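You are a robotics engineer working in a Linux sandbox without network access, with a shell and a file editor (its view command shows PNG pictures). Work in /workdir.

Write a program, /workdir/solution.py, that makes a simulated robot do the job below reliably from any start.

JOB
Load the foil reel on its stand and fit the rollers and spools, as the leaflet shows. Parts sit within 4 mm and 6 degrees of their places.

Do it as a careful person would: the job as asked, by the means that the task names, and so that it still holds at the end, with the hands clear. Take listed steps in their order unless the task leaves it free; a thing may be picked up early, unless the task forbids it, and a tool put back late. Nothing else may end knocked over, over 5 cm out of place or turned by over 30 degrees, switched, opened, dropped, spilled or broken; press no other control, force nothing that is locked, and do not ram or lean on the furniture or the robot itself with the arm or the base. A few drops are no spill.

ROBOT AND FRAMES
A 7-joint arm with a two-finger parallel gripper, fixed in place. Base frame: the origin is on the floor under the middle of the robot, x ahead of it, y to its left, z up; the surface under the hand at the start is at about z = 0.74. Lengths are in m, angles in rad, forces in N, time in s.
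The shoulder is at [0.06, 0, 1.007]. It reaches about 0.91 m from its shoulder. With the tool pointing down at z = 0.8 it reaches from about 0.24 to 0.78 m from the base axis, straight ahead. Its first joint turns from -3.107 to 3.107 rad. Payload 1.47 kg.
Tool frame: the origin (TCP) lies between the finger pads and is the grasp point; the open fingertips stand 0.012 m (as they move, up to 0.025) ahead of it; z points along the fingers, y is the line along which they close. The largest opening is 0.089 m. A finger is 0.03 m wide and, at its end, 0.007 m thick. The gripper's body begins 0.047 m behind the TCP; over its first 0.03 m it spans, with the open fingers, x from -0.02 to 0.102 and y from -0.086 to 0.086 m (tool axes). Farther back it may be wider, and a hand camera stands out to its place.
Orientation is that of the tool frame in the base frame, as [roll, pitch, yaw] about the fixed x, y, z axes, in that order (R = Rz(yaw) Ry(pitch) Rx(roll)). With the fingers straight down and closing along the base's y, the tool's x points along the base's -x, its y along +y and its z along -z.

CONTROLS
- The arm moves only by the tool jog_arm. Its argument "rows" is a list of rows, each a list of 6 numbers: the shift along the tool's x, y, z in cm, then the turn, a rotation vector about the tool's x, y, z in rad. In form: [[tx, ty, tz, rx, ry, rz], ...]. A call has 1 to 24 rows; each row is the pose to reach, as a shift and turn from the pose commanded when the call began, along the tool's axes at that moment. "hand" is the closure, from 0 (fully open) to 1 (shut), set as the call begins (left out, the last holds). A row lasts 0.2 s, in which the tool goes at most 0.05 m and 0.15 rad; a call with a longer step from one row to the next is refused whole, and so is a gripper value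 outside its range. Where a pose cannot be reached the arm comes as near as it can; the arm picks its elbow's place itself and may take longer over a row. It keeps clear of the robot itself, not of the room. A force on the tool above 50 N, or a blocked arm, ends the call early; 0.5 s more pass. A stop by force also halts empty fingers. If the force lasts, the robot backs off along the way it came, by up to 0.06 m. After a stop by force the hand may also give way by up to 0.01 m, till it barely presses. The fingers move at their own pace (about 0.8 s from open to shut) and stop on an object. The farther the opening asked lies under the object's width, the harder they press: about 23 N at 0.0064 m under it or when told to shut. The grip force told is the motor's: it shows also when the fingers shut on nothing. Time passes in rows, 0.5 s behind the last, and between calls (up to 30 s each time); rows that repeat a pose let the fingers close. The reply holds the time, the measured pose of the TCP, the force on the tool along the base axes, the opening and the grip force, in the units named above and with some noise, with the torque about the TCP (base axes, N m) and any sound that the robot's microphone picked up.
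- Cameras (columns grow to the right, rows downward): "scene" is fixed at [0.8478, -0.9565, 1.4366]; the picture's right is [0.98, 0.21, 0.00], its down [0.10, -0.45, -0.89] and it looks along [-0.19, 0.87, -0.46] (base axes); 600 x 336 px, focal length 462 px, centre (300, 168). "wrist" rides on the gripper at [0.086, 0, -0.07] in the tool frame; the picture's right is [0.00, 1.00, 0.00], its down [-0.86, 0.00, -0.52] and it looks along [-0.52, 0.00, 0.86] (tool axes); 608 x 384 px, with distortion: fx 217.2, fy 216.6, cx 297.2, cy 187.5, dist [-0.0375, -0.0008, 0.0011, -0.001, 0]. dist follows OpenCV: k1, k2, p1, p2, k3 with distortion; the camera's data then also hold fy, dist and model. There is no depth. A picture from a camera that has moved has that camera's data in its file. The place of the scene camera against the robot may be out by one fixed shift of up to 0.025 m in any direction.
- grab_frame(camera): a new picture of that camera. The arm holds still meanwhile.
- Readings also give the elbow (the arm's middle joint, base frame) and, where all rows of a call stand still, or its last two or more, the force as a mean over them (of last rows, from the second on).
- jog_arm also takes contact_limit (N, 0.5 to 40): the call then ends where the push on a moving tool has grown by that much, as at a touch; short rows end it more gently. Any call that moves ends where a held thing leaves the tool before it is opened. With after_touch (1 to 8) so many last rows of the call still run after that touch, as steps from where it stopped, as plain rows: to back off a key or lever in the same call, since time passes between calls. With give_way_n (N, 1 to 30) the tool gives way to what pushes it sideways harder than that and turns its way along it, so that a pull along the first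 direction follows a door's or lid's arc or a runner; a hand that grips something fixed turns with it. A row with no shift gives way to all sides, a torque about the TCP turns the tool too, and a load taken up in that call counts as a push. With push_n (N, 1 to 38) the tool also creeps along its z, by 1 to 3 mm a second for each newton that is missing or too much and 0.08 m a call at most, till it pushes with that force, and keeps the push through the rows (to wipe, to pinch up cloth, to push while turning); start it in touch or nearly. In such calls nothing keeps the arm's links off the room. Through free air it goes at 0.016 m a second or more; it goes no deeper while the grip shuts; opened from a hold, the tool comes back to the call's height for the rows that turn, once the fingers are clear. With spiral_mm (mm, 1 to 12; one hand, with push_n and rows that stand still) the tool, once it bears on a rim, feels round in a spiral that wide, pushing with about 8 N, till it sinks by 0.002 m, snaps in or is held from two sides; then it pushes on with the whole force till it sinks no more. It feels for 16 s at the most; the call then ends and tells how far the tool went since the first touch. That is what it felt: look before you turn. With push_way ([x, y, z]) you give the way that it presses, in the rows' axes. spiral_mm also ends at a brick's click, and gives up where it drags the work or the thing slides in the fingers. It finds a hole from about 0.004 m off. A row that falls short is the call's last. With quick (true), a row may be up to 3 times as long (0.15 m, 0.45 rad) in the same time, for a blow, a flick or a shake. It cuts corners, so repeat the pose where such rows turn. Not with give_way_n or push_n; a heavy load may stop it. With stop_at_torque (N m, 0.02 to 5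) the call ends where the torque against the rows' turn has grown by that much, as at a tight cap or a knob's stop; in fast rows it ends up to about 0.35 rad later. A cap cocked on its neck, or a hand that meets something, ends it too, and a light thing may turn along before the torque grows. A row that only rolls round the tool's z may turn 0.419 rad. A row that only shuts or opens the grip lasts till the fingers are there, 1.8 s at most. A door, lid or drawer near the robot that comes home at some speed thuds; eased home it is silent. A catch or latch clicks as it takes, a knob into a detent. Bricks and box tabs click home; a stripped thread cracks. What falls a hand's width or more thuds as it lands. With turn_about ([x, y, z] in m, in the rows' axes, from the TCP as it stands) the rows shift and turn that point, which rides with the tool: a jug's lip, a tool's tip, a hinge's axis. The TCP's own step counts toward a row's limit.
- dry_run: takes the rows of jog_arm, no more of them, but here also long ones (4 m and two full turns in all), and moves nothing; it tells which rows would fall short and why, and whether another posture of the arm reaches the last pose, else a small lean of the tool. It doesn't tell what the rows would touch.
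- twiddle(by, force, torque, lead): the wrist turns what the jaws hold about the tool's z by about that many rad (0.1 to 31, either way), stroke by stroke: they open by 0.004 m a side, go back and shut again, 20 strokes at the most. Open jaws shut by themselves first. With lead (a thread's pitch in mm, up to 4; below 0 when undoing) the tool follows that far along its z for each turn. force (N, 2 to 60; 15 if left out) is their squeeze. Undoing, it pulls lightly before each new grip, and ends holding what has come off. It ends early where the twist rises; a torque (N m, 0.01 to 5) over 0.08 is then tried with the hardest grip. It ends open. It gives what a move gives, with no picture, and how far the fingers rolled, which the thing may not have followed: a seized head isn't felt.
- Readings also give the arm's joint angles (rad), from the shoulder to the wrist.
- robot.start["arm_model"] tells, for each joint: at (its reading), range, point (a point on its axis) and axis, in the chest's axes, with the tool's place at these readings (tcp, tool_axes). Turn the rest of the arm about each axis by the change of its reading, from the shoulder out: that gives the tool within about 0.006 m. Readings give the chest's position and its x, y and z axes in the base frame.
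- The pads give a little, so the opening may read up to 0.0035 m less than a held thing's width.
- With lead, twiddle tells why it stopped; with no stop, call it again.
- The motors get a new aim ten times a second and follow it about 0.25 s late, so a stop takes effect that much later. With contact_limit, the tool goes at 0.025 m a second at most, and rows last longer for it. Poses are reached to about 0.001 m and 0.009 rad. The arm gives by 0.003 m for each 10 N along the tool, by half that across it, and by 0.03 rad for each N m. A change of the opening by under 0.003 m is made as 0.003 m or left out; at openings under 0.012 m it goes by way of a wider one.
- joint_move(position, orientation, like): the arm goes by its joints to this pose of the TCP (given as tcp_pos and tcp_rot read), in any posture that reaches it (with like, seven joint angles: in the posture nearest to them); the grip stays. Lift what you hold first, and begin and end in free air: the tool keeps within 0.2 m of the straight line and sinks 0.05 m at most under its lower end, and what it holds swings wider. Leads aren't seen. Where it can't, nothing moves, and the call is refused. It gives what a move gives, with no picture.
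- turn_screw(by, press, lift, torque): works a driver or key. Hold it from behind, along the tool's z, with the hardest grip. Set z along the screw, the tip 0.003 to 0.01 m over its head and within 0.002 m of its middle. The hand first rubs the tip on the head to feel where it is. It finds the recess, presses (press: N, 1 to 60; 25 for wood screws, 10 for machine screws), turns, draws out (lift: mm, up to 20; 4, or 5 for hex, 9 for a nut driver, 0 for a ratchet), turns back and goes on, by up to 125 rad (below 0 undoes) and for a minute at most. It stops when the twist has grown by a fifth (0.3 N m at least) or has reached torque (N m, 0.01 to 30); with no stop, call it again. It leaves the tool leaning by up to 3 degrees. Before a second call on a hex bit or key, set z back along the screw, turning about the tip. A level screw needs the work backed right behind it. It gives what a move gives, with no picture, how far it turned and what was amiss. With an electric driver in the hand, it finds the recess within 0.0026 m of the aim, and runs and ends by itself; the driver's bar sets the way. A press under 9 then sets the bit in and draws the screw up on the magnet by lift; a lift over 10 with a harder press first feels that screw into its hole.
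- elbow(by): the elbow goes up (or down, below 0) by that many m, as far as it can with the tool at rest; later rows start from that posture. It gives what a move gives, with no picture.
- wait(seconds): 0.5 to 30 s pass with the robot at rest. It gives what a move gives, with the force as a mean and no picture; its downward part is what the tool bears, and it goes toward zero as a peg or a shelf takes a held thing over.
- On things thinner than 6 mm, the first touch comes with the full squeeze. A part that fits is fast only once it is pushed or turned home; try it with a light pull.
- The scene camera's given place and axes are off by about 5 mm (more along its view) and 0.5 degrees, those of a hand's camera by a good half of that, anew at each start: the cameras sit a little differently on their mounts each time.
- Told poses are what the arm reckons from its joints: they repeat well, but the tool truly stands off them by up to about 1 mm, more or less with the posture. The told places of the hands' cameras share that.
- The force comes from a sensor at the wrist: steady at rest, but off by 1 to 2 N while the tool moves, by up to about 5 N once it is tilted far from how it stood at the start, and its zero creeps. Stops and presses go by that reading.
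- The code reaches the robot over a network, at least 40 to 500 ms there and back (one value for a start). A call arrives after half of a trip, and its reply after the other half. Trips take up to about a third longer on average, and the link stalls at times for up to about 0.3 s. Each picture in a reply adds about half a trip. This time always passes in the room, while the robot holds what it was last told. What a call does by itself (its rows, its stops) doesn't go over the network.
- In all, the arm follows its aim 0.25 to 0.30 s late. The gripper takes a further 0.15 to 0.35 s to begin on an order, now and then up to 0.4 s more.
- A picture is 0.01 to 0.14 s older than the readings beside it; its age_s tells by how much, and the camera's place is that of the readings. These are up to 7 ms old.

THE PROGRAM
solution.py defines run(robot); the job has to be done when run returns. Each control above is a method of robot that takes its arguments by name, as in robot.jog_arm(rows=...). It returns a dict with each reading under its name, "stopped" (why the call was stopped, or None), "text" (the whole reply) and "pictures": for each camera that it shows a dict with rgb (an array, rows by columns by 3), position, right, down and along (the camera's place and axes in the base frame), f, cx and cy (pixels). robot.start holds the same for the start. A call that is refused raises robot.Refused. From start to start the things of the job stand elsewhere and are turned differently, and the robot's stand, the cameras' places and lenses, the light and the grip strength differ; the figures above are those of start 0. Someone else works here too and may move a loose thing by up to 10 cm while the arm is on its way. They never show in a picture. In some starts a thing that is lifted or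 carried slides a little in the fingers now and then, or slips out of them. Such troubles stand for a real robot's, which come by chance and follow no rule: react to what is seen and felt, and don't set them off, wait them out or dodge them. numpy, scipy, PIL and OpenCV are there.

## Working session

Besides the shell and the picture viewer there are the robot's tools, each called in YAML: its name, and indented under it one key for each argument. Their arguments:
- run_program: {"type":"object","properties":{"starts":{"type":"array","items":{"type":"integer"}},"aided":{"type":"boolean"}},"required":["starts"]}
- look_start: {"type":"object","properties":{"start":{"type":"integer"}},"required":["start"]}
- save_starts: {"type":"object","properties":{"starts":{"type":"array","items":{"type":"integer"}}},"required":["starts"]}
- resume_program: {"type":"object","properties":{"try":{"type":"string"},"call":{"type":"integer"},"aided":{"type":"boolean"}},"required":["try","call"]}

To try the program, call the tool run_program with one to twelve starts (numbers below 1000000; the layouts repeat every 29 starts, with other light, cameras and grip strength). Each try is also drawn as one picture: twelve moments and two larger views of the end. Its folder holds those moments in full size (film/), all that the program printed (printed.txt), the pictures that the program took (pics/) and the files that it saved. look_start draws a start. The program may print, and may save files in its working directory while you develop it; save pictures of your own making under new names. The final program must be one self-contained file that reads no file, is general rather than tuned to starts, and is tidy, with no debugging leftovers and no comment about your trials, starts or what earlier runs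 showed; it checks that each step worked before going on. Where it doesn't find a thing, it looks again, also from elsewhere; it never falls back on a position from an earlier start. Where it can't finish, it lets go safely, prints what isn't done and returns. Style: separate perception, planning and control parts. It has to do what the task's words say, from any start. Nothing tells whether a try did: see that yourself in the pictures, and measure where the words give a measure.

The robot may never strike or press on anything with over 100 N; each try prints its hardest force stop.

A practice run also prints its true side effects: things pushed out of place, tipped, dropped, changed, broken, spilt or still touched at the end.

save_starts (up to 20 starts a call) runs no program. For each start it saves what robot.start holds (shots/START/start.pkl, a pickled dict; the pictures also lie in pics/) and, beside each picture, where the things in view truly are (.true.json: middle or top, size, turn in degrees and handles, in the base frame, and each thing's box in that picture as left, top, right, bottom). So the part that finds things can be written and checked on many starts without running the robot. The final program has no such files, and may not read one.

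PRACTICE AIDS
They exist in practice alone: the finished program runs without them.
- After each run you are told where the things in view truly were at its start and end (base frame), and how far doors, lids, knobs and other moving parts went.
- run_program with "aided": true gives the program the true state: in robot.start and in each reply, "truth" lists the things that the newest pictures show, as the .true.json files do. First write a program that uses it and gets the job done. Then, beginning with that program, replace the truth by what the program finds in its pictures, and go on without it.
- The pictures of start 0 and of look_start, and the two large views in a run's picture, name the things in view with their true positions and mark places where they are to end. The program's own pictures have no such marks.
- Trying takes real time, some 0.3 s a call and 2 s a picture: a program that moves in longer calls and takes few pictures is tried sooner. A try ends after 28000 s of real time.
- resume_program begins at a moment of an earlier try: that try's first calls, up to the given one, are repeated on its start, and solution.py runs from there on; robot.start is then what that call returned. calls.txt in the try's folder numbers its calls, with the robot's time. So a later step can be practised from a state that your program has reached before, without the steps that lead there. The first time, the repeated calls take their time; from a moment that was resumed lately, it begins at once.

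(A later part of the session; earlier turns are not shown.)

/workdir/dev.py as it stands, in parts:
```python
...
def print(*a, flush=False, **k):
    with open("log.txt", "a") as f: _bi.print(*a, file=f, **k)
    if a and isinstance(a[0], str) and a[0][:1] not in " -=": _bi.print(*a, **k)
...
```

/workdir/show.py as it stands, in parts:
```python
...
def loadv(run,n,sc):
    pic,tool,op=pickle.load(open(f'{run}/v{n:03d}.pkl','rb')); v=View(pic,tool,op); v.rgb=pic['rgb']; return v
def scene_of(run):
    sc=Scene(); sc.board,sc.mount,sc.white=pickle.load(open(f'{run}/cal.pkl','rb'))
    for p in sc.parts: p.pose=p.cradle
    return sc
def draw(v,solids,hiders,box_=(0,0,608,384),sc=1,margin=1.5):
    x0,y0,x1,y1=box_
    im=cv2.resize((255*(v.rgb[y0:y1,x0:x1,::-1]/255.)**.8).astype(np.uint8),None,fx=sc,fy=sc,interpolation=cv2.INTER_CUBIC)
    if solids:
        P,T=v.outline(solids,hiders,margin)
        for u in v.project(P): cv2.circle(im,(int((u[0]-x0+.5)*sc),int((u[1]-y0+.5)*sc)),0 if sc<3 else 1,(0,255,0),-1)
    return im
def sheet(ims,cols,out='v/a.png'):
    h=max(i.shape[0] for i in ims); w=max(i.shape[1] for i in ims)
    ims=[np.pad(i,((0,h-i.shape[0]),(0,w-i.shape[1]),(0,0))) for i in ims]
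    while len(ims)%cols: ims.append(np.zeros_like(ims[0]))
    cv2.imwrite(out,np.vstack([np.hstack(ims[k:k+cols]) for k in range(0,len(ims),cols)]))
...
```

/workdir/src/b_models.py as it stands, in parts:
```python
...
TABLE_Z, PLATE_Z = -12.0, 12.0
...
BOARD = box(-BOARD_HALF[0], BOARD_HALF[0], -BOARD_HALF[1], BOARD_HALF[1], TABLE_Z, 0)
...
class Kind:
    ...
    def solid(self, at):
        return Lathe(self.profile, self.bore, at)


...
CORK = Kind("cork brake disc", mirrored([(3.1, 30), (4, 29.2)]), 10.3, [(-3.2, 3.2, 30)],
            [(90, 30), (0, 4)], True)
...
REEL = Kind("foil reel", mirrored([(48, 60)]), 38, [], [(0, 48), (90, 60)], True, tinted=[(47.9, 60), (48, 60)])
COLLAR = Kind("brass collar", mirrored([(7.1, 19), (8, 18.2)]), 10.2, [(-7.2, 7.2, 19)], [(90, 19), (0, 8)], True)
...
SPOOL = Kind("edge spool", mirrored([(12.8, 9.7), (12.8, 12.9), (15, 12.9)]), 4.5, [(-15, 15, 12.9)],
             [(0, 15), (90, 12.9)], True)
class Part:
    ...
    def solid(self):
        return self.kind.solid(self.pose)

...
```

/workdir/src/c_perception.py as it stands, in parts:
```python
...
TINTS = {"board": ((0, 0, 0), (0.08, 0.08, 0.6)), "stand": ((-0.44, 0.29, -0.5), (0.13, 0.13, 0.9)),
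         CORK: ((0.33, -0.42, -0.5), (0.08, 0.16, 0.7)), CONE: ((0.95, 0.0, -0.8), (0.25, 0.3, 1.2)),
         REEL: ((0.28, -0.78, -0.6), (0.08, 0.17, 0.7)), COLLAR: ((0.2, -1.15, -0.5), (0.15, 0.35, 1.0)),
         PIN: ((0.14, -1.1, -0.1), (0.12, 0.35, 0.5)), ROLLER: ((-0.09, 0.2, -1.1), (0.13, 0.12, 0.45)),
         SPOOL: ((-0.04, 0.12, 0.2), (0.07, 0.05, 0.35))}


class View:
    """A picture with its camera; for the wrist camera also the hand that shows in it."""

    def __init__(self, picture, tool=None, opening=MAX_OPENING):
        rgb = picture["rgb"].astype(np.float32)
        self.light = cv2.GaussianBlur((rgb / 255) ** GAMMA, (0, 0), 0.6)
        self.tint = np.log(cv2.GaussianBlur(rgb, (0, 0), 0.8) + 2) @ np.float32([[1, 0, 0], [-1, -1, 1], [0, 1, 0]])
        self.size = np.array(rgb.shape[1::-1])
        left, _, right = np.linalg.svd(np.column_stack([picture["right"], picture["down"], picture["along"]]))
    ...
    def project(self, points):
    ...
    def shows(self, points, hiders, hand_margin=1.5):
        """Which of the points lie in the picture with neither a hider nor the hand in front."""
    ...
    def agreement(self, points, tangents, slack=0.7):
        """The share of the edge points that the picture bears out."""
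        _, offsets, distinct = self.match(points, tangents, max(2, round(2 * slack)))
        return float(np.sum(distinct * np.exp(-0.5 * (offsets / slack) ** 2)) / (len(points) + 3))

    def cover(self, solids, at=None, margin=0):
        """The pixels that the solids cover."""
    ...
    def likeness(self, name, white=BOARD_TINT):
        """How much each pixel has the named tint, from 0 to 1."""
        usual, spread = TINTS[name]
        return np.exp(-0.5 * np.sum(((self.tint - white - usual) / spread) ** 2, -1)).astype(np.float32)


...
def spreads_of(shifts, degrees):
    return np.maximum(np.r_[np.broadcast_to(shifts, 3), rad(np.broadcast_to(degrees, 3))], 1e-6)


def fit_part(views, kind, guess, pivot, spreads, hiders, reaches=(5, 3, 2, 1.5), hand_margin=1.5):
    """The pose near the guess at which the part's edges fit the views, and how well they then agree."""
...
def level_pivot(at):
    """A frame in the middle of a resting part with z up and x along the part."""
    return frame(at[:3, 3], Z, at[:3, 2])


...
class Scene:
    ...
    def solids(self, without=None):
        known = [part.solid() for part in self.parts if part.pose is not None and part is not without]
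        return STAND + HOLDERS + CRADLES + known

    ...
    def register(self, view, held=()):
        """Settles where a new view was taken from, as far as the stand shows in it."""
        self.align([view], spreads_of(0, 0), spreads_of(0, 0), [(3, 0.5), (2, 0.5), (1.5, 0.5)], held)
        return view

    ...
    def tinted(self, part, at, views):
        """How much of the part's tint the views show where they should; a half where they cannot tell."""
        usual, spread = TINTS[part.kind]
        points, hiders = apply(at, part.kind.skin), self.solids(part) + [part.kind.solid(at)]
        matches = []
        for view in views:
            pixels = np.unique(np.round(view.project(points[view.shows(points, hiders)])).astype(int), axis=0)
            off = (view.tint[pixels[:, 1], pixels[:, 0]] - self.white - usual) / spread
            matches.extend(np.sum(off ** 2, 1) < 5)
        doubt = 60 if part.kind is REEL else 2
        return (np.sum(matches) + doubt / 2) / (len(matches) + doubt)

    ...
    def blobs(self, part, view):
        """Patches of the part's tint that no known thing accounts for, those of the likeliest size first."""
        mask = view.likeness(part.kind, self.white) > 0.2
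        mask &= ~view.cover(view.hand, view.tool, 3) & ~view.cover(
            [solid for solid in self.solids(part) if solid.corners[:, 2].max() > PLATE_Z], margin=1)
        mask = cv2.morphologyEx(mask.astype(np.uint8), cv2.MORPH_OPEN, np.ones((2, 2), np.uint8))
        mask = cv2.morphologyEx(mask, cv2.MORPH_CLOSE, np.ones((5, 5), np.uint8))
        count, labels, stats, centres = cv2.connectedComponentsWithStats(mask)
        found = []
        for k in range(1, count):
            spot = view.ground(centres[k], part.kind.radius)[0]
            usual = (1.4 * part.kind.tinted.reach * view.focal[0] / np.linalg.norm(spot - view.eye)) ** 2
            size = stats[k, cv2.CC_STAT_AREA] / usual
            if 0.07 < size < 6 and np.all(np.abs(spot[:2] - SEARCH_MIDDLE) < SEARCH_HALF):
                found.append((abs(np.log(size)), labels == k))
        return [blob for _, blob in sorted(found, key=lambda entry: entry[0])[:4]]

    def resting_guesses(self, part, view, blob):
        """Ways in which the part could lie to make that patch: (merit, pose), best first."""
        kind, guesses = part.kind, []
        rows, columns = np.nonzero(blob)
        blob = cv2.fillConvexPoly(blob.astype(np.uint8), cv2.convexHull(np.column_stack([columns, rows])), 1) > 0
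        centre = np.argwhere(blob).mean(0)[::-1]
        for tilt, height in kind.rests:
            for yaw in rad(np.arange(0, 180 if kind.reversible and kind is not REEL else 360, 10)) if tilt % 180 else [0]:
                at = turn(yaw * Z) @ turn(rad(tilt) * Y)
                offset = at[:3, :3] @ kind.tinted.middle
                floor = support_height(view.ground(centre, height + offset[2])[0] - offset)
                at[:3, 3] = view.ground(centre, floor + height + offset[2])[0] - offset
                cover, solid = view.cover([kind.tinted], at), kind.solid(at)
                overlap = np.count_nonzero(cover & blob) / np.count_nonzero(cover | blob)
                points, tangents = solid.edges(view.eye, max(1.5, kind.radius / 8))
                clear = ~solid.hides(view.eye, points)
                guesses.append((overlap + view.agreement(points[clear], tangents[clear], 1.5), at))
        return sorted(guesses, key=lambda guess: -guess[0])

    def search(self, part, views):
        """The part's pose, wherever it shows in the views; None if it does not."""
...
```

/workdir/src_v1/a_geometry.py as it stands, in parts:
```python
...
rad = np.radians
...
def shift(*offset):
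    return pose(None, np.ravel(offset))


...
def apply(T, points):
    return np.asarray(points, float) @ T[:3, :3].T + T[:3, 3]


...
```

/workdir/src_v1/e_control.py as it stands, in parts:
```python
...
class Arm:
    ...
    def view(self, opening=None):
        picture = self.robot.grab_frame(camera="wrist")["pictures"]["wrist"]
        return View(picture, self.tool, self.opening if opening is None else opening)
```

```bash
cd /workdir; cat dev.py show.py t2.py tplan.py; ls runs
```

```text
# ---- development hooks (not part of the final program)
import pickle as _pk, time as _tm
np.set_printoptions(precision=2, suppress=True, linewidth=200)
_N = [0]
import builtins as _bi
def print(*a, flush=False, **k):
    with open("log.txt", "a") as f: _bi.print(*a, file=f, **k)
    if a and isinstance(a[0], str) and a[0][:1] not in " -=": _bi.print(*a, **k)
def _six(T): return np.r_[T[:3, 3], np.degrees(turn_vector(T))]
def note(what, **kw):
    print("   ", what, *(f"{k}={_six(v) if getattr(v,'shape',0)==(4,4) else np.round(v,2) if isinstance(v,(float,np.ndarray)) else v}" for k, v in kw.items()), flush=True)
def _wrap(cls, name, after):
    old = getattr(cls, name)
    def new(self, *a, **k):
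        t = _tm.process_time(); r = old(self, *a, **k); after(self, r, _tm.process_time() - t, *a, **k); return r
    setattr(cls, name, new)
def _view(self, opening=None):
    picture = self.robot.grab_frame(camera="wrist")["pictures"]["wrist"]
    _N[0] += 1; op = self.opening if opening is None else opening
    _pk.dump((picture, self.tool, op), open(f"v{_N[0]:03d}.pkl", "wb")); print(f"  view {_N[0]} t={self.reading['time']:.0f}")
    return View(picture, self.tool, op)
Arm.view = _view
def _stop(self, r, t, *a, **k):
    if self.reading["stopped"]: print("    STOP", self.reading["stopped"][:70], self.reading["ft_force"])
_wrap(Arm, "jog", _stop)
def _sw(self, r, t, goal, joints):
    _stop(self, r, t)
    if np.abs(self.joints - joints).max() > 0.1 or np.abs(self.tool - goal).max() > 2.5: print("    swing", joints, self.joints, _six(invert(goal) @ self.tool))
_wrap(Arm, "swing", _sw)
_wrap(Arm, "set_opening", lambda s, r, t, o: print(f"    opening {o:.1f} -> {s.opening:.1f} F={s.reading['grasp_force']}"))
_wrap(Scene, "calibrate", lambda s, r, t, v: (note("calibrate", agree=r, mount=s.mount, board=s.board, white=s.white), _pk.dump((s.board, s.mount, s.white), open("cal.pkl", "wb"))))
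_wrap(Scene, "register", lambda s, r, t, *a: note("register", d=invert(r.tool) @ invert(s.board) @ r.told_tool))
def _p(T): return None if T is None else np.r_[T[:3, 3], T[:3, 2]]
_wrap(Scene, "check", lambda s, r, t, part, g, *a: note("check " + part.kind.name, at=_p(r), d=None if r is None else r[:3, 3] - g[:3, 3], agree=_A[0]))
_wrap(Scene, "search", lambda s, r, t, part, *a: note("search " + part.kind.name, at=_p(r), t=t))
_wrap(Scene, "fit_held", lambda s, r, t, part, hold, v: note("held", d=None if r is None else np.r_[r[:3, 3] - hold[:3, 3], np.degrees(np.cross(hold[:3, 2], r[:3, 2]))], agree=_A[0], t=t))
_A = [0.0]; _fp = fit_part
def fit_part(*a, **k):
    r = _fp(*a, **k); _A[0] = r[1]; return r
def _plan(s, r, t, part, *a):
    if a: return
    print(f"== {part.kind.name} {t:.1f}s", "NONE" if r is None else f"G{r[0].cost:.1f} {_p(r[0].hold)} take z{r[1].tool[:3,2]} x{r[1].tool[:3,0]} c{r[1].cost:.1f} leave z{r[2].tool[:3,2]} x{r[2].tool[:3,0]} c{r[2].cost:.1f}", flush=True)
_wrap(Planner, "plan", _plan); _wrap(Planner, "relocation", _plan)
_wrap(Job, "pick", lambda s, r, t, *a: note("gripped", opening=s.arm.opening, force=np.array(s.arm.reading["ft_force"]), q=s.arm.joints))
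_wrap(Job, "confirm", lambda s, r, t, p: note("confirm", errors=None if p.pose is None else np.array(p.errors(p.pose)), seated=p.seated))
_wrap(Job, "inspect", lambda s, r, t: [note("final " + p.kind.name, errors=None if p.pose is None else np.array(p.errors(p.pose))) for p in s.scene.parts])

class _Count:
    def __init__(self, robot, n=0): self._r, self.n, self.start, self.Refused = robot, n, robot.start, robot.Refused
    def __getattr__(self, name):
        f = getattr(self._r, name)
        def call(**k):
            self.n += 1; return f(**k)
        return call
def _dump(job):
    s = job.scene
    _pk.dump(dict(board=s.board, mount=s.mount, white=s.white, now=job.board, kin=job.planner.kinematics.__dict__, n=job.robot.n, views=_N[0],
                  parts=[{k: v for k, v in p.__dict__.items() if k != "kind"} for p in s.parts]), open(f"state{job.robot.n:03d}.pkl", "wb"))
def _restore(robot, path):
    d = _pk.load(open(path, "rb")); old = Kinematics.__init__
    Kinematics.__init__ = lambda self, start: self.__dict__.update(d["kin"])
    job = Job(_Count(robot, d["n"])); Kinematics.__init__ = old; s = job.scene
    s.board, s.mount, s.white, job.board, _N[0] = d["board"], d["mount"], d["white"], d["now"], d["views"]
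    for p, q in zip(s.parts, d["parts"]): p.__dict__.update({k: q[k] for k in q if k in ("pose", "lost_at")})
    _pk.dump((s.board, s.mount, s.white), open("cal.pkl", "wb"))
    job.survey = lambda: None
    return job
_fit = Job.attempt
def _fit2(self, part):
    print(f"-- call {self.robot.n} t={self.arm.reading['time']:.0f}: {part.kind.name}", flush=True); _dump(self); return _fit(self, part)
Job.attempt = _fit2
def _job(robot):
    if robot.start["time"] > 1: return _restore(robot, open("/workdir/resume.txt").read().strip())
    return Job(_Count(robot))
def run(robot):
    _job(robot).run()
# show.py run out scale cols view[:x0,y0,x1,y1]...  draws the model over saved views
from tscene import *
def loadv(run,n,sc):
    pic,tool,op=pickle.load(open(f'{run}/v{n:03d}.pkl','rb')); v=View(pic,tool,op); v.rgb=pic['rgb']; return v
def scene_of(run):
    sc=Scene(); sc.board,sc.mount,sc.white=pickle.load(open(f'{run}/cal.pkl','rb'))
    for p in sc.parts: p.pose=p.cradle
    return sc
def draw(v,solids,hiders,box_=(0,0,608,384),sc=1,margin=1.5):
    x0,y0,x1,y1=box_
    im=cv2.resize((255*(v.rgb[y0:y1,x0:x1,::-1]/255.)**.8).astype(np.uint8),None,fx=sc,fy=sc,interpolation=cv2.INTER_CUBIC)
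    if solids:
        P,T=v.outline(solids,hiders,margin)
        for u in v.project(P): cv2.circle(im,(int((u[0]-x0+.5)*sc),int((u[1]-y0+.5)*sc)),0 if sc<3 else 1,(0,255,0),-1)
    return im
def sheet(ims,cols,out='v/a.png'):
    h=max(i.shape[0] for i in ims); w=max(i.shape[1] for i in ims)
    ims=[np.pad(i,((0,h-i.shape[0]),(0,w-i.shape[1]),(0,0))) for i in ims]
    while len(ims)%cols: ims.append(np.zeros_like(ims[0]))
    cv2.imwrite(out,np.vstack([np.hstack(ims[k:k+cols]) for k in range(0,len(ims),cols)]))
if __name__=='__main__':
    run=sys.argv[1]; sc=scene_of(run); ims=[]
    for n in sys.argv[3:]:
        v=loadv(run,int(n),sc); sc.register(v); ims.append(draw(v,STAND+HOLDERS+[p.solid() for p in sc.parts if p.pose is not None],sc.solids()))
    sheet(ims,int(sys.argv[2]))
from show import *
np.set_printoptions(precision=2,suppress=True,linewidth=200)
def note(*a,**k): pass
def _p(T): return None if T is None else np.r_[T[:3, 3], T[:3, 2]]
for run,ns in (('runs/012_start0',(15,16)),('runs/012_start0',(15,)),('runs/012_start0',(16,)),('runs/012_start0',(17,18)),('runs/012_start7',(16,17)),('runs/012_start7',(17,)),('runs/012_start7',(18,19)),('runs/012_start7',(3,)),('runs/012_start7',(1,2,3,4,5,6)),('runs/012_start2',(1,3))):
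    sc=scene_of(run)
    if ns[0]>6:
        for p in sc.parts[:2]: p.pose=p.seat
    sc.parts[2].pose=None
    vs=[sc.register(loadv(run,n,sc)) for n in ns]; t=time.time(); r=sc.search(sc.parts[2],vs)
    print(run,ns,_p(r),None if r is None else (round(fit_part(vs,REEL,r,r,spreads_of(0,0),sc.solids())[1],2),round(sc.tinted(sc.parts[2],r,vs),2)),round(time.time()-t,1))
# survey of small parts
for run in ('runs/012_start0','runs/012_start2','runs/012_start4','runs/012_start7','runs/008_start3'):
    sc=scene_of(run); vs=[sc.register(loadv(run,n,sc)) for n in range(1,7)]
    for p in sc.parts:
        if p.cradle is not None: print(p.kind.name[-4:],[round(sc.tinted(p,p.pose,[v]),2) for v in vs if sc.in_sight(p,p.pose,v)>.3],end='')
    t=time.time(); sc.update(vs[::-1]); print('\n',run,[None if p.pose is None else p.pose[:3,3].round().tolist() for p in sc.parts if p.cradle is None],round(time.time()-t,1))
    for v in vs:
        for p in sc.parts:
            if p.pose is not None and sc.in_sight(p,p.pose,v)>0.7 and np.linalg.norm(v.eye - p.pose[:3, 3]) < 200 + 3 * p.kind.body.reach and sc.check(p,p.pose,[v],spreads_of(3,3),0.4) is None: print('  false alarm',p.kind.name)
from tscene import *
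def desc(m): 
    z=m.tool[:3,2]; x=m.tool[:3,0]
    return f"z{z.round(2).tolist()} x{x.round(1).tolist()} q{m.joints[[1,3,4,5,6]].round(1).tolist()} c{m.cost:.1f} g{m.gape:.0f}"
V='-v' in sys.argv
for i in map(int,[a for a in sys.argv[1:] if a!='-v']):
    st,ts,th=load(i); sc=Scene(); sc.board=ts.board; sc.parts=ts.parts
    P=Planner(Kinematics(st),sc); s=f'layout {i}:'; t0=time.time()
    here=Move(invert(sc.board)@tool_pose(st),np.array(st['joint angles']))
    def go(m,cloud,room,name,top=(0,0,0)):
        global here,s
        if m is None: s+=f' [{name} NOPOSE]'; return
        t=time.time(); r=P.route(here,m,Load(cloud,top),room)
        if time.time()-t>1.5: s+=f' [{name} {time.time()-t:.0f}s]'
        if r is None: s+=f' [{name} NOROUTE]'
        elif V: print('    route',name,round(np.linalg.norm(r[0].tool[:3,3]-here.tool[:3,3])),len(r[1]),round(np.linalg.norm(r[2].tool[:3,3]-m.tool[:3,3])))
        here=m
    def off(m,d):
        T=(d if np.ndim(d)==2 else shift(d))@m.tool; return Move(T,P.kinematics.track(P.in_base([T]),[m.joints])[0][0])
    room=P.room()
    for tg,az,el,d in [((-20,10,30),180,45,220),((-20,10,30),270,80,220),((-20,10,30),0,50,220),((-20,10,30),90,50,230),((290,10,0),30,70,270),((330,10,0),200,65,270)]:
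        w=np.array([np.cos(rad(el))*np.cos(rad(az)),np.cos(rad(el))*np.sin(rad(az)),-np.sin(rad(el))])
        m=P.lookout(np.array(tg,float),w,d,here.joints,hand_cloud(89),room)
        if V and m: m.gape=0; print('  look',desc(m),(m.tool@P.kinematics.camera)[:3,2].round(2),m.tool[:3,3].round())
        go(m,hand_cloud(89),room,'look')
    for p in sc.parts:
        if p.pose is None: p.pose=p.seat; continue
        for rep in range(2):
            t=time.time(); r=P.plan(p); rel=r is None; n=p.kind.name[-6:]
            if rel: r=P.relocation(p)
            if V or rel: print(' ',i,n,'RELOC' if rel else '',f'{time.time()-t:.1f}s', 'NONE' if r is None else f'G{r[0].cost:.1f} {r[0].hold[:3,3].round().tolist()}{r[0].hold[:3,2].round(1).tolist()} | {desc(r[1])} | {desc(r[2])}',flush=True)
            if r is None: s+=f' {n}:NONE'; break
            g,a,b=r; s+=f' {n[-3:]}:{g.cost+a.cost+b.cost:.1f}'
            go(off(a,-P.STAND_OFF*a.tool[:3,2]),hand_cloud(a.gape),P.room(),n+' to')
            here=off(a,a.carry[-1]); go(off(b,b.carry[-1]),np.vstack([hand_cloud(g.width),apply(g.hold,p.kind.cloud)]),P.room(p),n+' carry',g.top)
            here=off(b,-P.STAND_OFF*b.tool[:3,2]); p.pose=b.tool@g.hold
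            if not rel: break
    print(s,f'{time.time()-t0:.0f}s',flush=True)
002_start1
004_start3
005_start3
006_start3
007_start3
008_start3
009_start3
010_start3
011_start3
012_start0
012_start2
012_start4
012_start7
013_start0
014_start0
015_start0
```

```bash
cd /workdir; cat tscene.py; ls runs/012_start7 | head -60; ls runs/012_start7/film; cat runs/012_start7/printed.txt | tail -40
```

```text
import sys,pickle,json,time,os
for f in ('a_geometry','b_models','c_perception','d_planning'):
    if os.path.exists(f'src/{f}.py'): exec(compile(open(f'src/{f}.py').read(),f'src/{f}.py','exec'))
def things(i):
    th=[]
    for c in ('scene','wrist'):
        for t in json.load(open(f'shots/{i}/pics/000_{c}.true.json'))['things']:
            if not any(u['name']==t['name'] and u['centre']==t['centre'] for u in th): th.append(t)
    return th
def true_board(th):
    b=[t for t in th if 'cork' in t['name']][0]
    R=turn(rad(b['yaw']-90)*Z)
    return shift(1000*np.array(b['centre']))@R@shift(186.2,101.8,-30)
class TS: pass
def load(i):
    th=things(i); st=pickle.load(open(f'shots/{i}/start.pkl','rb'))
    sc=TS(); sc.board=true_board(th); sc.parts=job_parts(); Bi=invert(sc.board)
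    for p in sc.parts: p.pose=p.cradle
    sp=[p for p in sc.parts if p.kind is SPOOL]
    for t in th:
        c=1000*np.array(t['centre']); y=rad(t['yaw']+90); d=np.array([np.cos(y),np.sin(y),0])
        if 'spool' in t['name'] and sp: sp.pop(0).pose=Bi@frame(c,Z if t['tilt']<45 or t['tilt']>135 else d,Z)
        if 'pin' in t['name']:
            tl=rad(t['tilt']); sc.parts[5].pose=Bi@frame(c,d*np.sin(tl)-Z*np.cos(tl),Z)
    return st,sc,th
cal.pkl
calls.txt
film
film.png
pics
printed.txt
solution.py
state015.pkl
state045.pkl
state074.pkl
state095.pkl
state100.pkl
state115.pkl
state135.pkl
state173.pkl
state188.pkl
state233.pkl
v001.pkl
v002.pkl
v003.pkl
v004.pkl
v005.pkl
v006.pkl
v007.pkl
v008.pkl
v009.pkl
v010.pkl
v011.pkl
v012.pkl
v013.pkl
v014.pkl
v015.pkl
v016.pkl
v017.pkl
v018.pkl
v019.pkl
v020.pkl
v021.pkl
v022.pkl
v023.pkl
v024.pkl
v025.pkl
v026.pkl
v027.pkl
v028.pkl
v029.pkl
v030.pkl
v031.pkl
v032.pkl
v033.pkl
v034.pkl
v035.pkl
v036.pkl
v037.pkl
v038.pkl
v039.pkl
v040.pkl
v041.pkl
v042.pkl
v043.pkl
00_0s.png
01_27s.png
02_60s.png
03_88s.png
04_116s.png
05_149s.png
06_191s.png
07_240s.png
08_307s.png
09_389s.png
10_481s.png
11_568s.png
    check foil reel at=None d=None agree=0.09
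    check foil reel at=None d=None agree=0.1
    search foil reel at=None t=1.54
  view 72 t=558
    register d=[-0.35 -0.45  0.28 -0.01  0.    0.07]
  view 73 t=561
    register d=[-0.4   0.68 -0.14 -0.07 -0.02  0.02]
    check foil reel at=None d=None agree=0.18
    check foil reel at=None d=None agree=0.23
    check foil reel at=None d=None agree=0.23
    check foil reel at=None d=None agree=0.23
    check foil reel at=None d=None agree=0.23
    check foil reel at=None d=None agree=0.23
    check foil reel at=None d=None agree=0.23
    check foil reel at=None d=None agree=0.23
    check foil reel at=None d=None agree=0.23
    check foil reel at=None d=None agree=0.23
    check foil reel at=None d=None agree=0.23
    check foil reel at=None d=None agree=0.23
    check foil reel at=None d=None agree=0.23
    check foil reel at=None d=None agree=0.23
    check foil reel at=None d=None agree=0.23
    check foil reel at=None d=None agree=0.23
    check foil reel at=None d=None agree=0.23
    check foil reel at=None d=None agree=0.23
    check foil reel at=None d=None agree=0.23
    check foil reel at=None d=None agree=0.23
    check foil reel at=None d=None agree=0.23
    check foil reel at=None d=None agree=0.23
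    check foil reel at=None d=None agree=0.23
    check foil reel at=None d=None agree=0.23
    check foil reel at=None d=None agree=0.23
    check foil reel at=None d=None agree=0.23
    check foil reel at=None d=None agree=0.23
    search foil reel at=[ 92.43 260.6   48.07  -0.86   0.5    0.01] t=0.92
== foil reel 0.1s NONE
== foil reel 0.1s NONE
foil reel: no grasp reaches it
Stopped: the foil reel could not be fitted.
Not done: foil reel, core cone, brass collar, lock pin, guide roller, guide roller, edge spool, edge spool.
```

```bash
cd /workdir; export OMP_NUM_THREADS=1 OPENBLAS_NUM_THREADS=1; cat > t3.py <<'E'
from show import *
np.set_printoptions(precision=2,suppress=True,linewidth=200)
def note(*a,**k): pass
def _p(T): return None if T is None else np.r_[T[:3, 3], T[:3, 2]]
ims=[]
for run,n in (('runs/012_start0',15),('runs/012_start7',16),('runs/012_start7',17),('runs/012_start7',3)):
    sc=scene_of(run)
    if n>6:
        for p in sc.parts[:2]: p.pose=p.seat
    part=sc.parts[2]; part.pose=None
    v=sc.register(loadv(run,n,sc))
    im=draw(v,[],[]); L=v.likeness(REEL,sc.white)
    bl=sc.blobs(part,v)
    print(run,n,len(bl),[b.sum() for b in bl])
    im2=im.copy(); im2[L>0.2]=(0,0,255)
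    for b in bl: im2[b]=(255,0,0)
    for b in bl[:2]:
        for m,g in sc.resting_guesses(part,v,b)[:3]:
            at,a=fit_part([v],REEL,g,level_pivot(g),spreads_of((8, 8, 1), (2, 3, 10)),sc.solids(part)+[BOARD],(14, 10, 7, 5, 3, 2, 1.5))
            print('   ',round(m,2),_p(g),_p(at),round(a,2),round(sc.tinted(part,at,[v]),2))
    ims+=[im,im2]
sheet([cv2.resize(i,None,fx=.75,fy=.75) for i in ims],2)
E
python t3.py
```

```text
runs/012_start0 15 2 [np.int64(1213), np.int64(646)]
    0.72 [-410.74   65.51   60.      0.94    0.34    0.  ] [-411.51   64.56   60.35    0.94    0.35    0.02] 0.23 0.36
    0.66 [-412.9    73.58   60.      0.98    0.17    0.  ] [-415.67   70.08   59.18    0.99    0.07   -0.11] 0.32 0.42
    0.62 [-324.15  105.88   60.     -0.87   -0.5     0.  ] [-325.11  110.49   59.97   -0.86   -0.51   -0.04] 0.19 0.27
    0.66 [-410.6    67.38   60.     -0.94   -0.34    0.  ] [-411.04   66.39   60.61   -0.94   -0.35   -0.03] 0.24 0.39
    0.59 [-408.44   59.31   60.     -0.98   -0.17    0.  ] [-409.31   59.71   60.34   -0.97   -0.23   -0.01] 0.25 0.37
    0.48 [-504.5    44.44   48.      0.98    0.17    0.  ] [-505.77   41.31   48.02    0.98    0.19   -0.  ] 0.11 0.67
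runs/012_start7 16 2 [np.int64(3134), np.int64(1625)]
    0.93 [142.02  41.55  60.     0.98   0.17   0.  ] [141.3   44.34  60.2    0.99   0.14  -0.04] 0.2 0.11
    0.92 [141.3   49.87  60.     1.     0.     0.  ] [141.06  48.96  60.11   1.     0.02  -0.06] 0.2 0.11
    0.86 [234.3   66.27  60.    -0.94  -0.34   0.  ] [233.33  66.26  59.92  -0.96  -0.28  -0.03] 0.13 0.52
    0.83 [169.6   58.89  60.    -0.17   0.98   0.  ] [177.07  62.52  59.98  -0.05   1.     0.01] 0.26 0.34
    0.76 [177.67  61.06  60.    -0.34   0.94   0.  ] [179.39  59.04  59.25  -0.25   0.97  -0.07] 0.28 0.34
    0.76 [152.95 153.34  60.     0.17  -0.98   0.  ] [154.9  156.53  59.85   0.17  -0.98  -0.02] 0.13 0.42
runs/012_start7 17 2 [np.int64(1284), np.int64(605)]
    0.78 [96.48 30.34 60.    0.94  0.34  0.  ] [88.11 29.15 60.11  0.92  0.39  0.02] 0.22 0.19
    0.76 [161.33  59.94  48.     0.     0.     1.  ] [163.42  61.28  47.77   0.     0.     1.  ] 0.84 0.16
    0.76 [188.76  55.07  60.    -0.98  -0.17   0.  ] [192.02  53.48  59.25  -0.98  -0.19  -0.09] 0.12 0.08
    0.42 [160.17  53.27  60.     0.94   0.34   0.  ] [159.17  54.32  59.84   0.94   0.35  -0.03] 0.19 0.1
    0.39 [160.17  86.07  60.     0.94  -0.34   0.  ] [158.62  84.01  59.92   0.91  -0.41  -0.09] 0.16 0.26
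    0.38 [158.01  61.35  60.     0.98   0.17   0.  ] [156.73  63.46  60.1    0.99   0.15   0.01] 0.17 0.16
runs/012_start7 3 3 [np.int64(539), np.int64(176), np.int64(230)]
    0.45 [-236.33   52.23   60.     -0.34   -0.94    0.  ] [-236.75   47.54   59.92   -0.15   -0.99   -0.04] 0.17 0.19
    0.45 [-221.91   43.9    60.     -0.64   -0.77    0.  ] [-224.22   34.79   60.05   -0.45   -0.9    -0.01] 0.14 0.24
    0.37 [-244.41   54.39   60.     -0.17   -0.98    0.  ] [-246.17   52.24   59.99   -0.16   -0.99    0.  ] 0.12 0.22
    0.39 [-410.5   225.54   48.     -0.5    -0.87    0.  ] [-408.3   228.08   48.     -0.41   -0.91   -0.  ] 0.05 0.57
    0.37 [-418.08  229.08   48.     -0.34   -0.94    0.  ] [-412.14  232.36   47.9    -0.19   -0.98   -0.02] 0.13 0.52
    0.31 [-403.65  220.75   48.     -0.64   -0.77    0.  ] [-403.45  221.1    48.     -0.64   -0.77   -0.  ] 0.06 0.56
```

View /workdir/v/a.png

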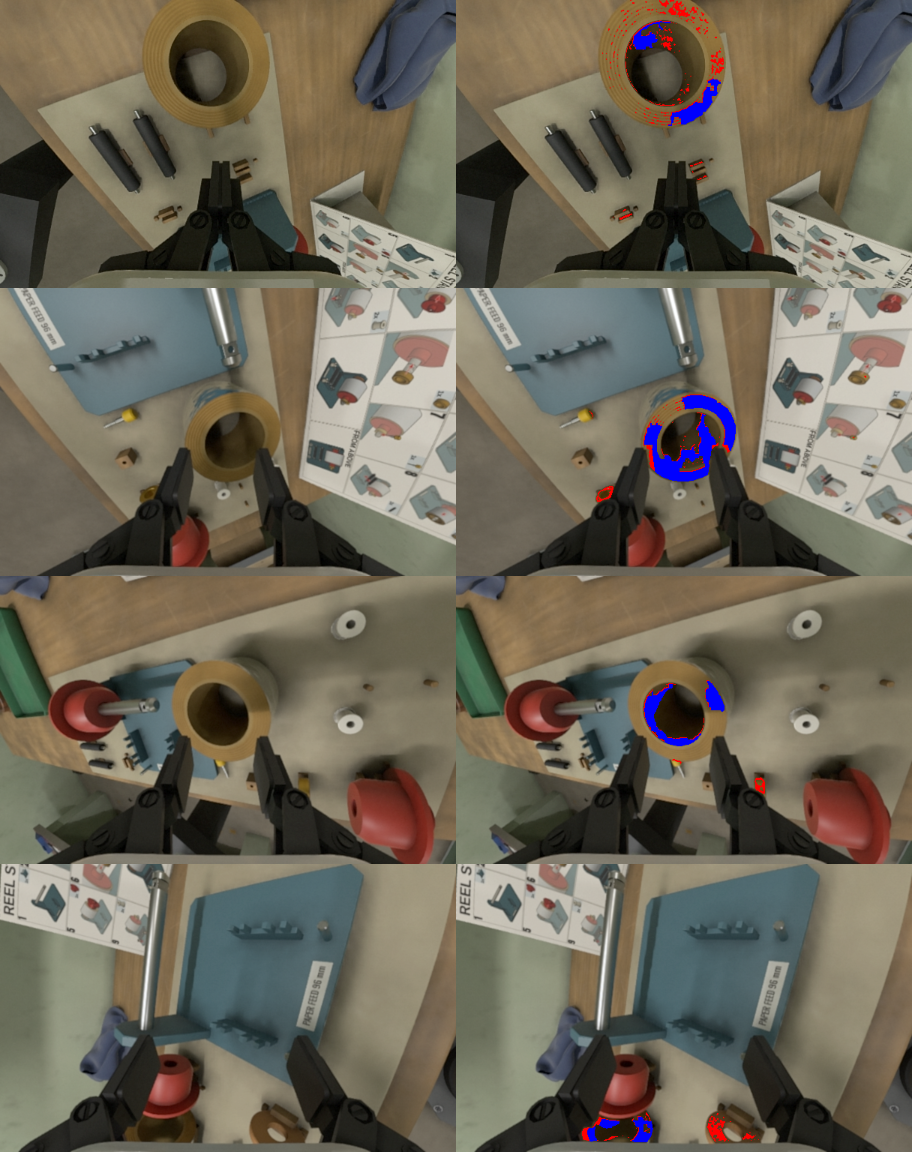

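```bash
cd /workdir; export OMP_NUM_THREADS=1 OPENBLAS_NUM_THREADS=1; cat > t3.py <<'E'
from show import *
np.set_printoptions(precision=2,suppress=True,linewidth=200)
def note(*a,**k): pass
def _p(T): return None if T is None else np.r_[T[:3, 3], T[:3, 2]]
def stat(v,sc,pts,hiders):
    px=np.unique(np.round(v.project(pts[v.shows(pts,hiders)])).astype(int),axis=0)
    if len(px)<20: return None
    t=v.tint[px[:,1],px[:,0]]-sc.white
    return np.percentile(t,[15,50,85],axis=0).T.round(2).tolist()
for run,ns,g in (('runs/012_start0',(15,16,17,18),None),('runs/012_start7',(16,17,18,19),shift(163,61,48)),('runs/012_start7',(1,2,3,4,5,6),'c'),('runs/012_start2',(1,2,3,4,5,6),'c'),('runs/012_start4',(1,2,3,4,5,6),'c'),('runs/012_start0',(1,2,3,4,5,6),'c')):
    sc=scene_of(run); part=sc.parts[2]
    if ns[0]>6:
        for p in sc.parts[:2]: p.pose=p.seat
    c=part.pose; part.pose=None
    vs=[sc.register(loadv(run,n,sc)) for n in ns]
    if g is None: g=sc.search(part,vs[1:2])
    elif isinstance(g,str): g=c
    print(run,_p(g),sc.white)
    for v in vs:
        tb=np.array([(x,y,-12.) for x in range(-450,450,15) for y in (185,195,205)])
        print('  ring',stat(v,sc,apply(g,REEL.skin),sc.solids()+[REEL.solid(g)]),' table',stat(v,sc,tb,sc.solids()+[REEL.solid(g)]))
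E
python t3.py
```

```text
runs/012_start0 [-418.2    51.57   50.71   -0.13   -0.      0.99] [ 0.06 -0.26  4.78]
  ring [[0.16, 0.21, 0.22], [-0.52, -0.49, -0.37], [-0.45, -0.3, -0.23]]  table [[0.16, 0.17, 0.18], [-0.22, -0.2, -0.18], [-0.43, -0.36, -0.23]]
  ring [[0.17, 0.21, 0.22], [-0.51, -0.47, -0.33], [-0.28, -0.21, -0.17]]  table [[0.16, 0.17, 0.18], [-0.21, -0.19, -0.17], [-0.31, -0.21, -0.16]]
  ring [[0.03, 0.21, 0.22], [-0.53, -0.47, -0.03], [-0.27, -0.2, -0.11]]  table [[0.09, 0.17, 0.18], [-0.22, -0.2, -0.1], [-0.39, -0.3, -0.19]]
  ring [[0.12, 0.2, 0.22], [-0.51, -0.46, -0.33], [-0.26, -0.19, -0.14]]  table None
runs/012_start7 [163.  61.  48.   0.   0.   1.] [ 0.07 -0.22  4.77]
  ring [[0.04, 0.21, 0.22], [-0.66, -0.52, -0.06], [-0.88, -0.44, -0.27]]  table [[0.16, 0.17, 0.18], [-0.22, -0.19, -0.17], [-0.42, -0.35, -0.27]]
  ring [[0.04, 0.2, 0.21], [-0.43, -0.4, -0.13], [-0.57, -0.21, -0.15]]  table [[0.15, 0.16, 0.17], [-0.2, -0.17, -0.14], [-0.33, -0.25, -0.15]]
  ring [[0.0, 0.2, 0.22], [-0.56, -0.48, -0.01], [-0.55, -0.41, -0.29]]  table [[0.05, 0.17, 0.18], [-0.21, -0.19, -0.02], [-0.33, -0.25, -0.18]]
  ring [[0.08, 0.21, 0.22], [-0.57, -0.49, -0.13], [-0.67, -0.33, -0.19]]  table None
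runs/012_start7 [-344.6   66.8   60.     1.     0.     0. ] [ 0.07 -0.22  4.77]
  ring [[0.08, 0.28, 0.35], [-0.87, -0.58, -0.1], [-1.22, -1.08, -0.38]]  table None
  ring [[0.01, 0.3, 0.32], [-0.84, -0.78, 0.0], [-1.09, -1.03, -0.12]]  table None
  ring [[0.26, 0.35, 0.38], [-0.98, -0.89, -0.35], [-1.53, -1.36, -1.07]]  table [[0.0, 0.1, 0.17], [-0.2, -0.11, -0.01], [-0.32, -0.17, 0.08]]
  ring None  table [[0.1, 0.15, 0.17], [-0.21, -0.17, -0.09], [-0.41, -0.29, -0.24]]
  ring None  table [[0.09, 0.17, 0.18], [-0.22, -0.2, -0.09], [-0.35, -0.25, -0.18]]
  ring None  table [[0.15, 0.16, 0.17], [-0.19, -0.17, -0.14], [-0.39, -0.32, -0.24]]
runs/012_start2 [-344.6   66.8   60.     1.     0.     0. ] [ 0.06 -0.21  4.82]
  ring [[0.09, 0.26, 0.31], [-0.71, -0.52, -0.14], [-0.95, -0.84, -0.34]]  table None
  ring None  table None
  ring [[0.07, 0.29, 0.34], [-0.88, -0.73, -0.25], [-1.29, -1.03, -0.84]]  table [[0.0, 0.12, 0.17], [-0.2, -0.13, -0.01], [-0.39, -0.27, 0.03]]
  ring None  table [[0.12, 0.14, 0.17], [-0.18, -0.15, -0.13], [-0.37, -0.34, -0.26]]
  ring None  table [[0.08, 0.16, 0.19], [-0.24, -0.2, -0.09], [-0.51, -0.43, -0.33]]
  ring None  table [[0.15, 0.16, 0.18], [-0.2, -0.17, -0.14], [-0.45, -0.35, -0.28]]
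runs/012_start4 [-344.6   66.8   60.     1.     0.     0. ] [ 0.08 -0.25  4.82]
  ring [[0.03, 0.26, 0.31], [-0.73, -0.48, -0.07], [-1.05, -0.92, -0.35]]  table None
  ring [[0.02, 0.3, 0.41], [-0.81, -0.75, 0.01], [-1.06, -1.0, -0.21]]  table None
  ring [[0.04, 0.28, 0.31], [-0.83, -0.75, -0.18], [-1.14, -0.99, -0.74]]  table [[0.01, 0.09, 0.17], [-0.2, -0.09, -0.01], [-0.29, -0.12, 0.1]]
  ring None  table [[0.03, 0.13, 0.17], [-0.2, -0.16, -0.0], [-0.4, -0.26, -0.19]]
  ring None  table [[0.1, 0.17, 0.18], [-0.21, -0.19, -0.12], [-0.43, -0.34, -0.27]]
  ring None  table [[0.15, 0.16, 0.17], [-0.19, -0.18, -0.15], [-0.52, -0.45, -0.39]]
runs/012_start0 [-344.6   66.8   60.     1.     0.     0. ] [ 0.06 -0.26  4.78]
  ring [[0.07, 0.27, 0.35], [-0.92, -0.65, -0.14], [-1.3, -1.13, -0.38]]  table None
  ring [[0.01, 0.3, 0.34], [-0.94, -0.83, 0.02], [-1.23, -1.15, -0.13]]  table None
  ring [[0.06, 0.3, 0.33], [-0.93, -0.8, -0.23], [-1.25, -1.09, -0.83]]  table [[0.01, 0.12, 0.17], [-0.21, -0.14, -0.01], [-0.35, -0.25, 0.05]]
  ring None  table [[0.16, 0.17, 0.18], [-0.22, -0.21, -0.19], [-0.37, -0.33, -0.28]]
  ring None  table [[0.1, 0.17, 0.18], [-0.23, -0.2, -0.11], [-0.42, -0.34, -0.28]]
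  ring [[0.07, 0.29, 0.33], [-0.94, -0.77, -0.1], [-1.38, -1.26, -0.43]]  table [[0.13, 0.16, 0.18], [-0.22, -0.19, -0.14], [-0.49, -0.42, -0.31]]
```

```bash
cd /workdir; export OMP_NUM_THREADS=1 OPENBLAS_NUM_THREADS=1; python - <<'E'
s=open('src/c_perception.py').read()
s=s.replace('''         REEL: ((0.28, -0.78, -0.6), (0.08, 0.17, 0.7)), COLLAR''','''         REEL: ((0.26, -0.63, -0.7), (0.05, 0.1, 0.6)), COLLAR''')
s=s.replace('''         SPOOL: ((-0.04, 0.12, 0.2), (0.07, 0.05, 0.35))}

''','''         SPOOL: ((-0.04, 0.12, 0.2), (0.07, 0.05, 0.35))}
SHEEN = {REEL: np.array([-0.115, 0.38, 0])}  # how the tint of a glossy face pales as it gets brighter


def misfit(tints, name):
    """How far the tints lie from the named one, as a sum of squares in units of its spreads."""
    usual, spread = TINTS[name]
    off = tints - usual
    return np.sum(((off - off[..., 2:] * SHEEN.get(name, 0)) / spread) ** 2, -1)

''')
s=s.replace('''        usual, spread = TINTS[name]
        return np.exp(-0.5 * np.sum(((self.tint - white - usual) / spread) ** 2, -1)).astype(np.float32)''','''        return np.exp(-0.5 * misfit(self.tint - white, name)).astype(np.float32)''')
s=s.replace('''        usual, spread = TINTS[part.kind]
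        points, hiders = apply(at, part.kind.skin)''','''        points, hiders = apply(at, part.kind.skin)''')
s=s.replace('''            off = (view.tint[pixels[:, 1], pixels[:, 0]] - self.white - usual) / spread
            matches.extend(np.sum(off ** 2, 1) < 5)''','''            matches.extend(misfit(view.tint[pixels[:, 1], pixels[:, 0]] - self.white, part.kind) < 5)''')
s=s.replace('''        mask &= ~view.cover(view.hand, view.tool, 3) & ~view.cover(
            [solid for solid in self.solids(part) if solid.corners[:, 2].max() > PLATE_Z], margin=1)
''','''        known = [solid for solid in self.solids(part) if solid.corners[:, 2].max() > PLATE_Z]
        if part.kind is REEL:  # it is tall enough to stand in front of most things, and only brass and cork look like it
            known = [other.solid() for other in self.parts if other.kind in (CORK, COLLAR) and other.pose is not None]
        mask &= ~view.cover(view.hand, view.tool, 3) & ~view.cover(known, margin=1)
''')
s=s.replace('''        for tilt, height in kind.rests:
            for yaw in rad(np.arange(0, 180 if kind.reversible and kind is not REEL else 360, 10)) if tilt % 180 else [0]:''','''        for tilt, height in kind.rests:
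            alike = []
            for yaw in rad(np.arange(0, 180 if kind.reversible and kind is not REEL else 360, 10)) if tilt % 180 else [0]:''')
s=s.replace('''                guesses.append((overlap + view.agreement(points[clear], tangents[clear], 1.5), at))
        return''','''                alike.append((overlap + view.agreement(points[clear], tangents[clear], 1.5), at))
            alike.sort(key=lambda guess: -guess[0])
            guesses += [(merit - 0.05 * rank, at) for rank, (merit, at) in enumerate(alike)]
        return''')
open('src/c_perception.py','w').write(s)
E
python t2.py
```

```text
runs/012_start0 (15, 16) [-416.35   51.92   51.98   -0.13   -0.      0.99] (0.85, np.float64(0.8)) 0.9
runs/012_start0 (15,) [-416.32   52.06   51.75   -0.13   -0.      0.99] (0.94, np.float64(0.77)) 0.6
runs/012_start0 (16,) [-418.14   51.57   50.74   -0.13   -0.      0.99] (0.78, np.float64(0.81)) 0.6
runs/012_start0 (17, 18) [-416.47   52.09   51.97   -0.13   -0.      0.99] (0.77, np.float64(0.72)) 1.4
runs/012_start7 (16, 17) [163.72  61.33  48.14   0.     0.     1.  ] (0.81, np.float64(0.68)) 1.0
runs/012_start7 (17,) [163.41  61.28  47.76   0.     0.     1.  ] (0.83, np.float64(0.68)) 0.7
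runs/012_start7 (18, 19) [163.84  61.32  48.04   0.     0.     1.  ] (0.83, np.float64(0.68)) 1.6
runs/012_start7 (3,) None None 0.7
runs/012_start7 (1, 2, 3, 4, 5, 6) None None 2.4
runs/012_start2 (1, 3) [-347.2    68.93   59.88    1.     -0.01   -0.  ] (0.79, np.float64(0.63)) 0.9
disc [np.float64(0.8), np.float64(0.8), np.float64(0.83)]cone [np.float64(0.77), np.float64(0.84), np.float64(0.86), np.float64(0.7)]reel [np.float64(0.48), np.float64(0.66), np.float64(0.52)]cone [np.float64(0.95), np.float64(0.92), np.float64(0.84)]llar [np.float64(0.81), np.float64(0.7), np.float64(0.67), np.float64(0.75)]ller [np.float64(0.6), np.float64(0.7), np.float64(0.69), np.float64(0.67)]ller [np.float64(0.51), np.float64(0.67)]
 runs/012_start0 [[216.0, 58.0, 9.0], [422.0, -63.0, 14.0], [364.0, 10.0, 15.0]] 1.7
disc [np.float64(0.8), np.float64(0.82), np.float64(0.84)]cone [np.float64(0.88), np.float64(0.91), np.float64(0.85)]reel [np.float64(0.5), np.float64(0.64)]cone [np.float64(0.89), np.float64(0.93), np.float64(0.86), np.float64(0.83)]llar [np.float64(0.78), np.float64(0.68), np.float64(0.64), np.float64(0.74)]ller [np.float64(0.69), np.float64(0.75), np.float64(0.81), np.float64(0.73)]ller [np.float64(0.63), np.float64(0.7)]
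 runs/012_start2 [[213.0, -46.0, 8.0], [368.0, 16.0, 15.0], [369.0, 111.0, 15.0]] 1.9
disc [np.float64(0.79), np.float64(0.81), np.float64(0.83), np.float64(0.75)]cone [np.float64(0.84), np.float64(0.85), np.float64(0.86)]reel [np.float64(0.45), np.float64(0.66)]cone [np.float64(0.93), np.float64(0.9), np.float64(0.81)]llar [np.float64(0.78), np.float64(0.68), np.float64(0.66), np.float64(0.69)]ller [np.float64(0.66), np.float64(0.73), np.float64(0.79)]ller [np.float64(0.57), np.float64(0.64)]
 runs/012_start4 [[314.0, 51.0, 9.0], [482.0, -32.0, 0.0], [394.0, 2.0, 15.0]] 2.0
disc [np.float64(0.77), np.float64(0.82), np.float64(0.84), np.float64(0.73)]cone [np.float64(0.76), np.float64(0.83), np.float64(0.8)]reel [np.float64(0.46)]cone [np.float64(0.92), np.float64(0.86), np.float64(0.82)]llar [np.float64(0.78), np.float64(0.62), np.float64(0.63), np.float64(0.67)]ller [np.float64(0.7), np.float64(0.75)]ller [np.float64(0.6), np.float64(0.67)]
 runs/012_start7 [[163.0, 45.0, 9.0], [308.0, 21.0, 15.0], [303.0, 133.0, 15.0]] 4.9
disc [np.float64(0.81), np.float64(0.8), np.float64(0.72)]cone [np.float64(0.78), np.float64(0.81), np.float64(0.78), np.float64(0.75)]reel [np.float64(0.46)]cone [np.float64(0.96), np.float64(0.95), np.float64(0.88), np.float64(0.87)]llar [np.float64(0.83), np.float64(0.45), np.float64(0.68), np.float64(0.71)]ller [np.float64(0.65), np.float64(0.68), np.float64(0.61)]ller [np.float64(0.58), np.float64(0.62), np.float64(0.55)]
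 runs/008_start3 [[399.0, 98.0, 9.0], [179.0, -20.0, 15.0], [203.0, -92.0, 15.0]] 7.9
```

```bash
cd /workdir; export OMP_NUM_THREADS=1 OPENBLAS_NUM_THREADS=1; (python tplan.py 6 10 12 > v/p1.txt 2>&1 &  python tplan.py 24 27 28 > v/p2.txt 2>&1; wait); cat v/p1.txt v/p2.txt
```

```text
  6 ck pin RELOC 1.0s NONE
layout 6: isc:2.0 one:1.3 eel:4.1 one:1.6 lar:1.2 ck pin:NONE ler:2.7 ler:2.2 ool:1.7 ool:3.2 14s
  10 ck pin RELOC 0.7s NONE
layout 10: isc:2.0 one:1.4 eel:4.2 one:1.6 lar:1.2 ck pin:NONE ler:2.7 ler:2.2 ool:1.7 ool:2.0 11s
  12 ck pin RELOC 0.5s NONE
layout 12: isc:2.0 one:1.3 eel:4.2 one:1.6 lar:1.2 ck pin:NONE ler:2.7 ler:2.2 ool:1.7 ool:2.5 11s
  24  spool RELOC 0.6s NONE
layout 24: isc:2.0 one:1.3 eel:4.2 one:1.7 lar:1.2 pin:2.6 ler:2.7 ler:2.2  spool:NONE ool:2.5 14s
  27 ck pin RELOC 0.8s NONE
layout 27: isc:2.0 one:1.3 eel:4.1 one:1.6 lar:1.2 ck pin:NONE ler:2.7 ler:2.2 ool:1.8 ool:1.7 11s
  28 ck pin RELOC 1.1s NONE
layout 28: isc:2.0 one:1.3 eel:4.1 one:1.6 lar:1.2 ck pin:NONE ler:2.7 ler:2.2 ool:3.4 ool:1.7 12s
```

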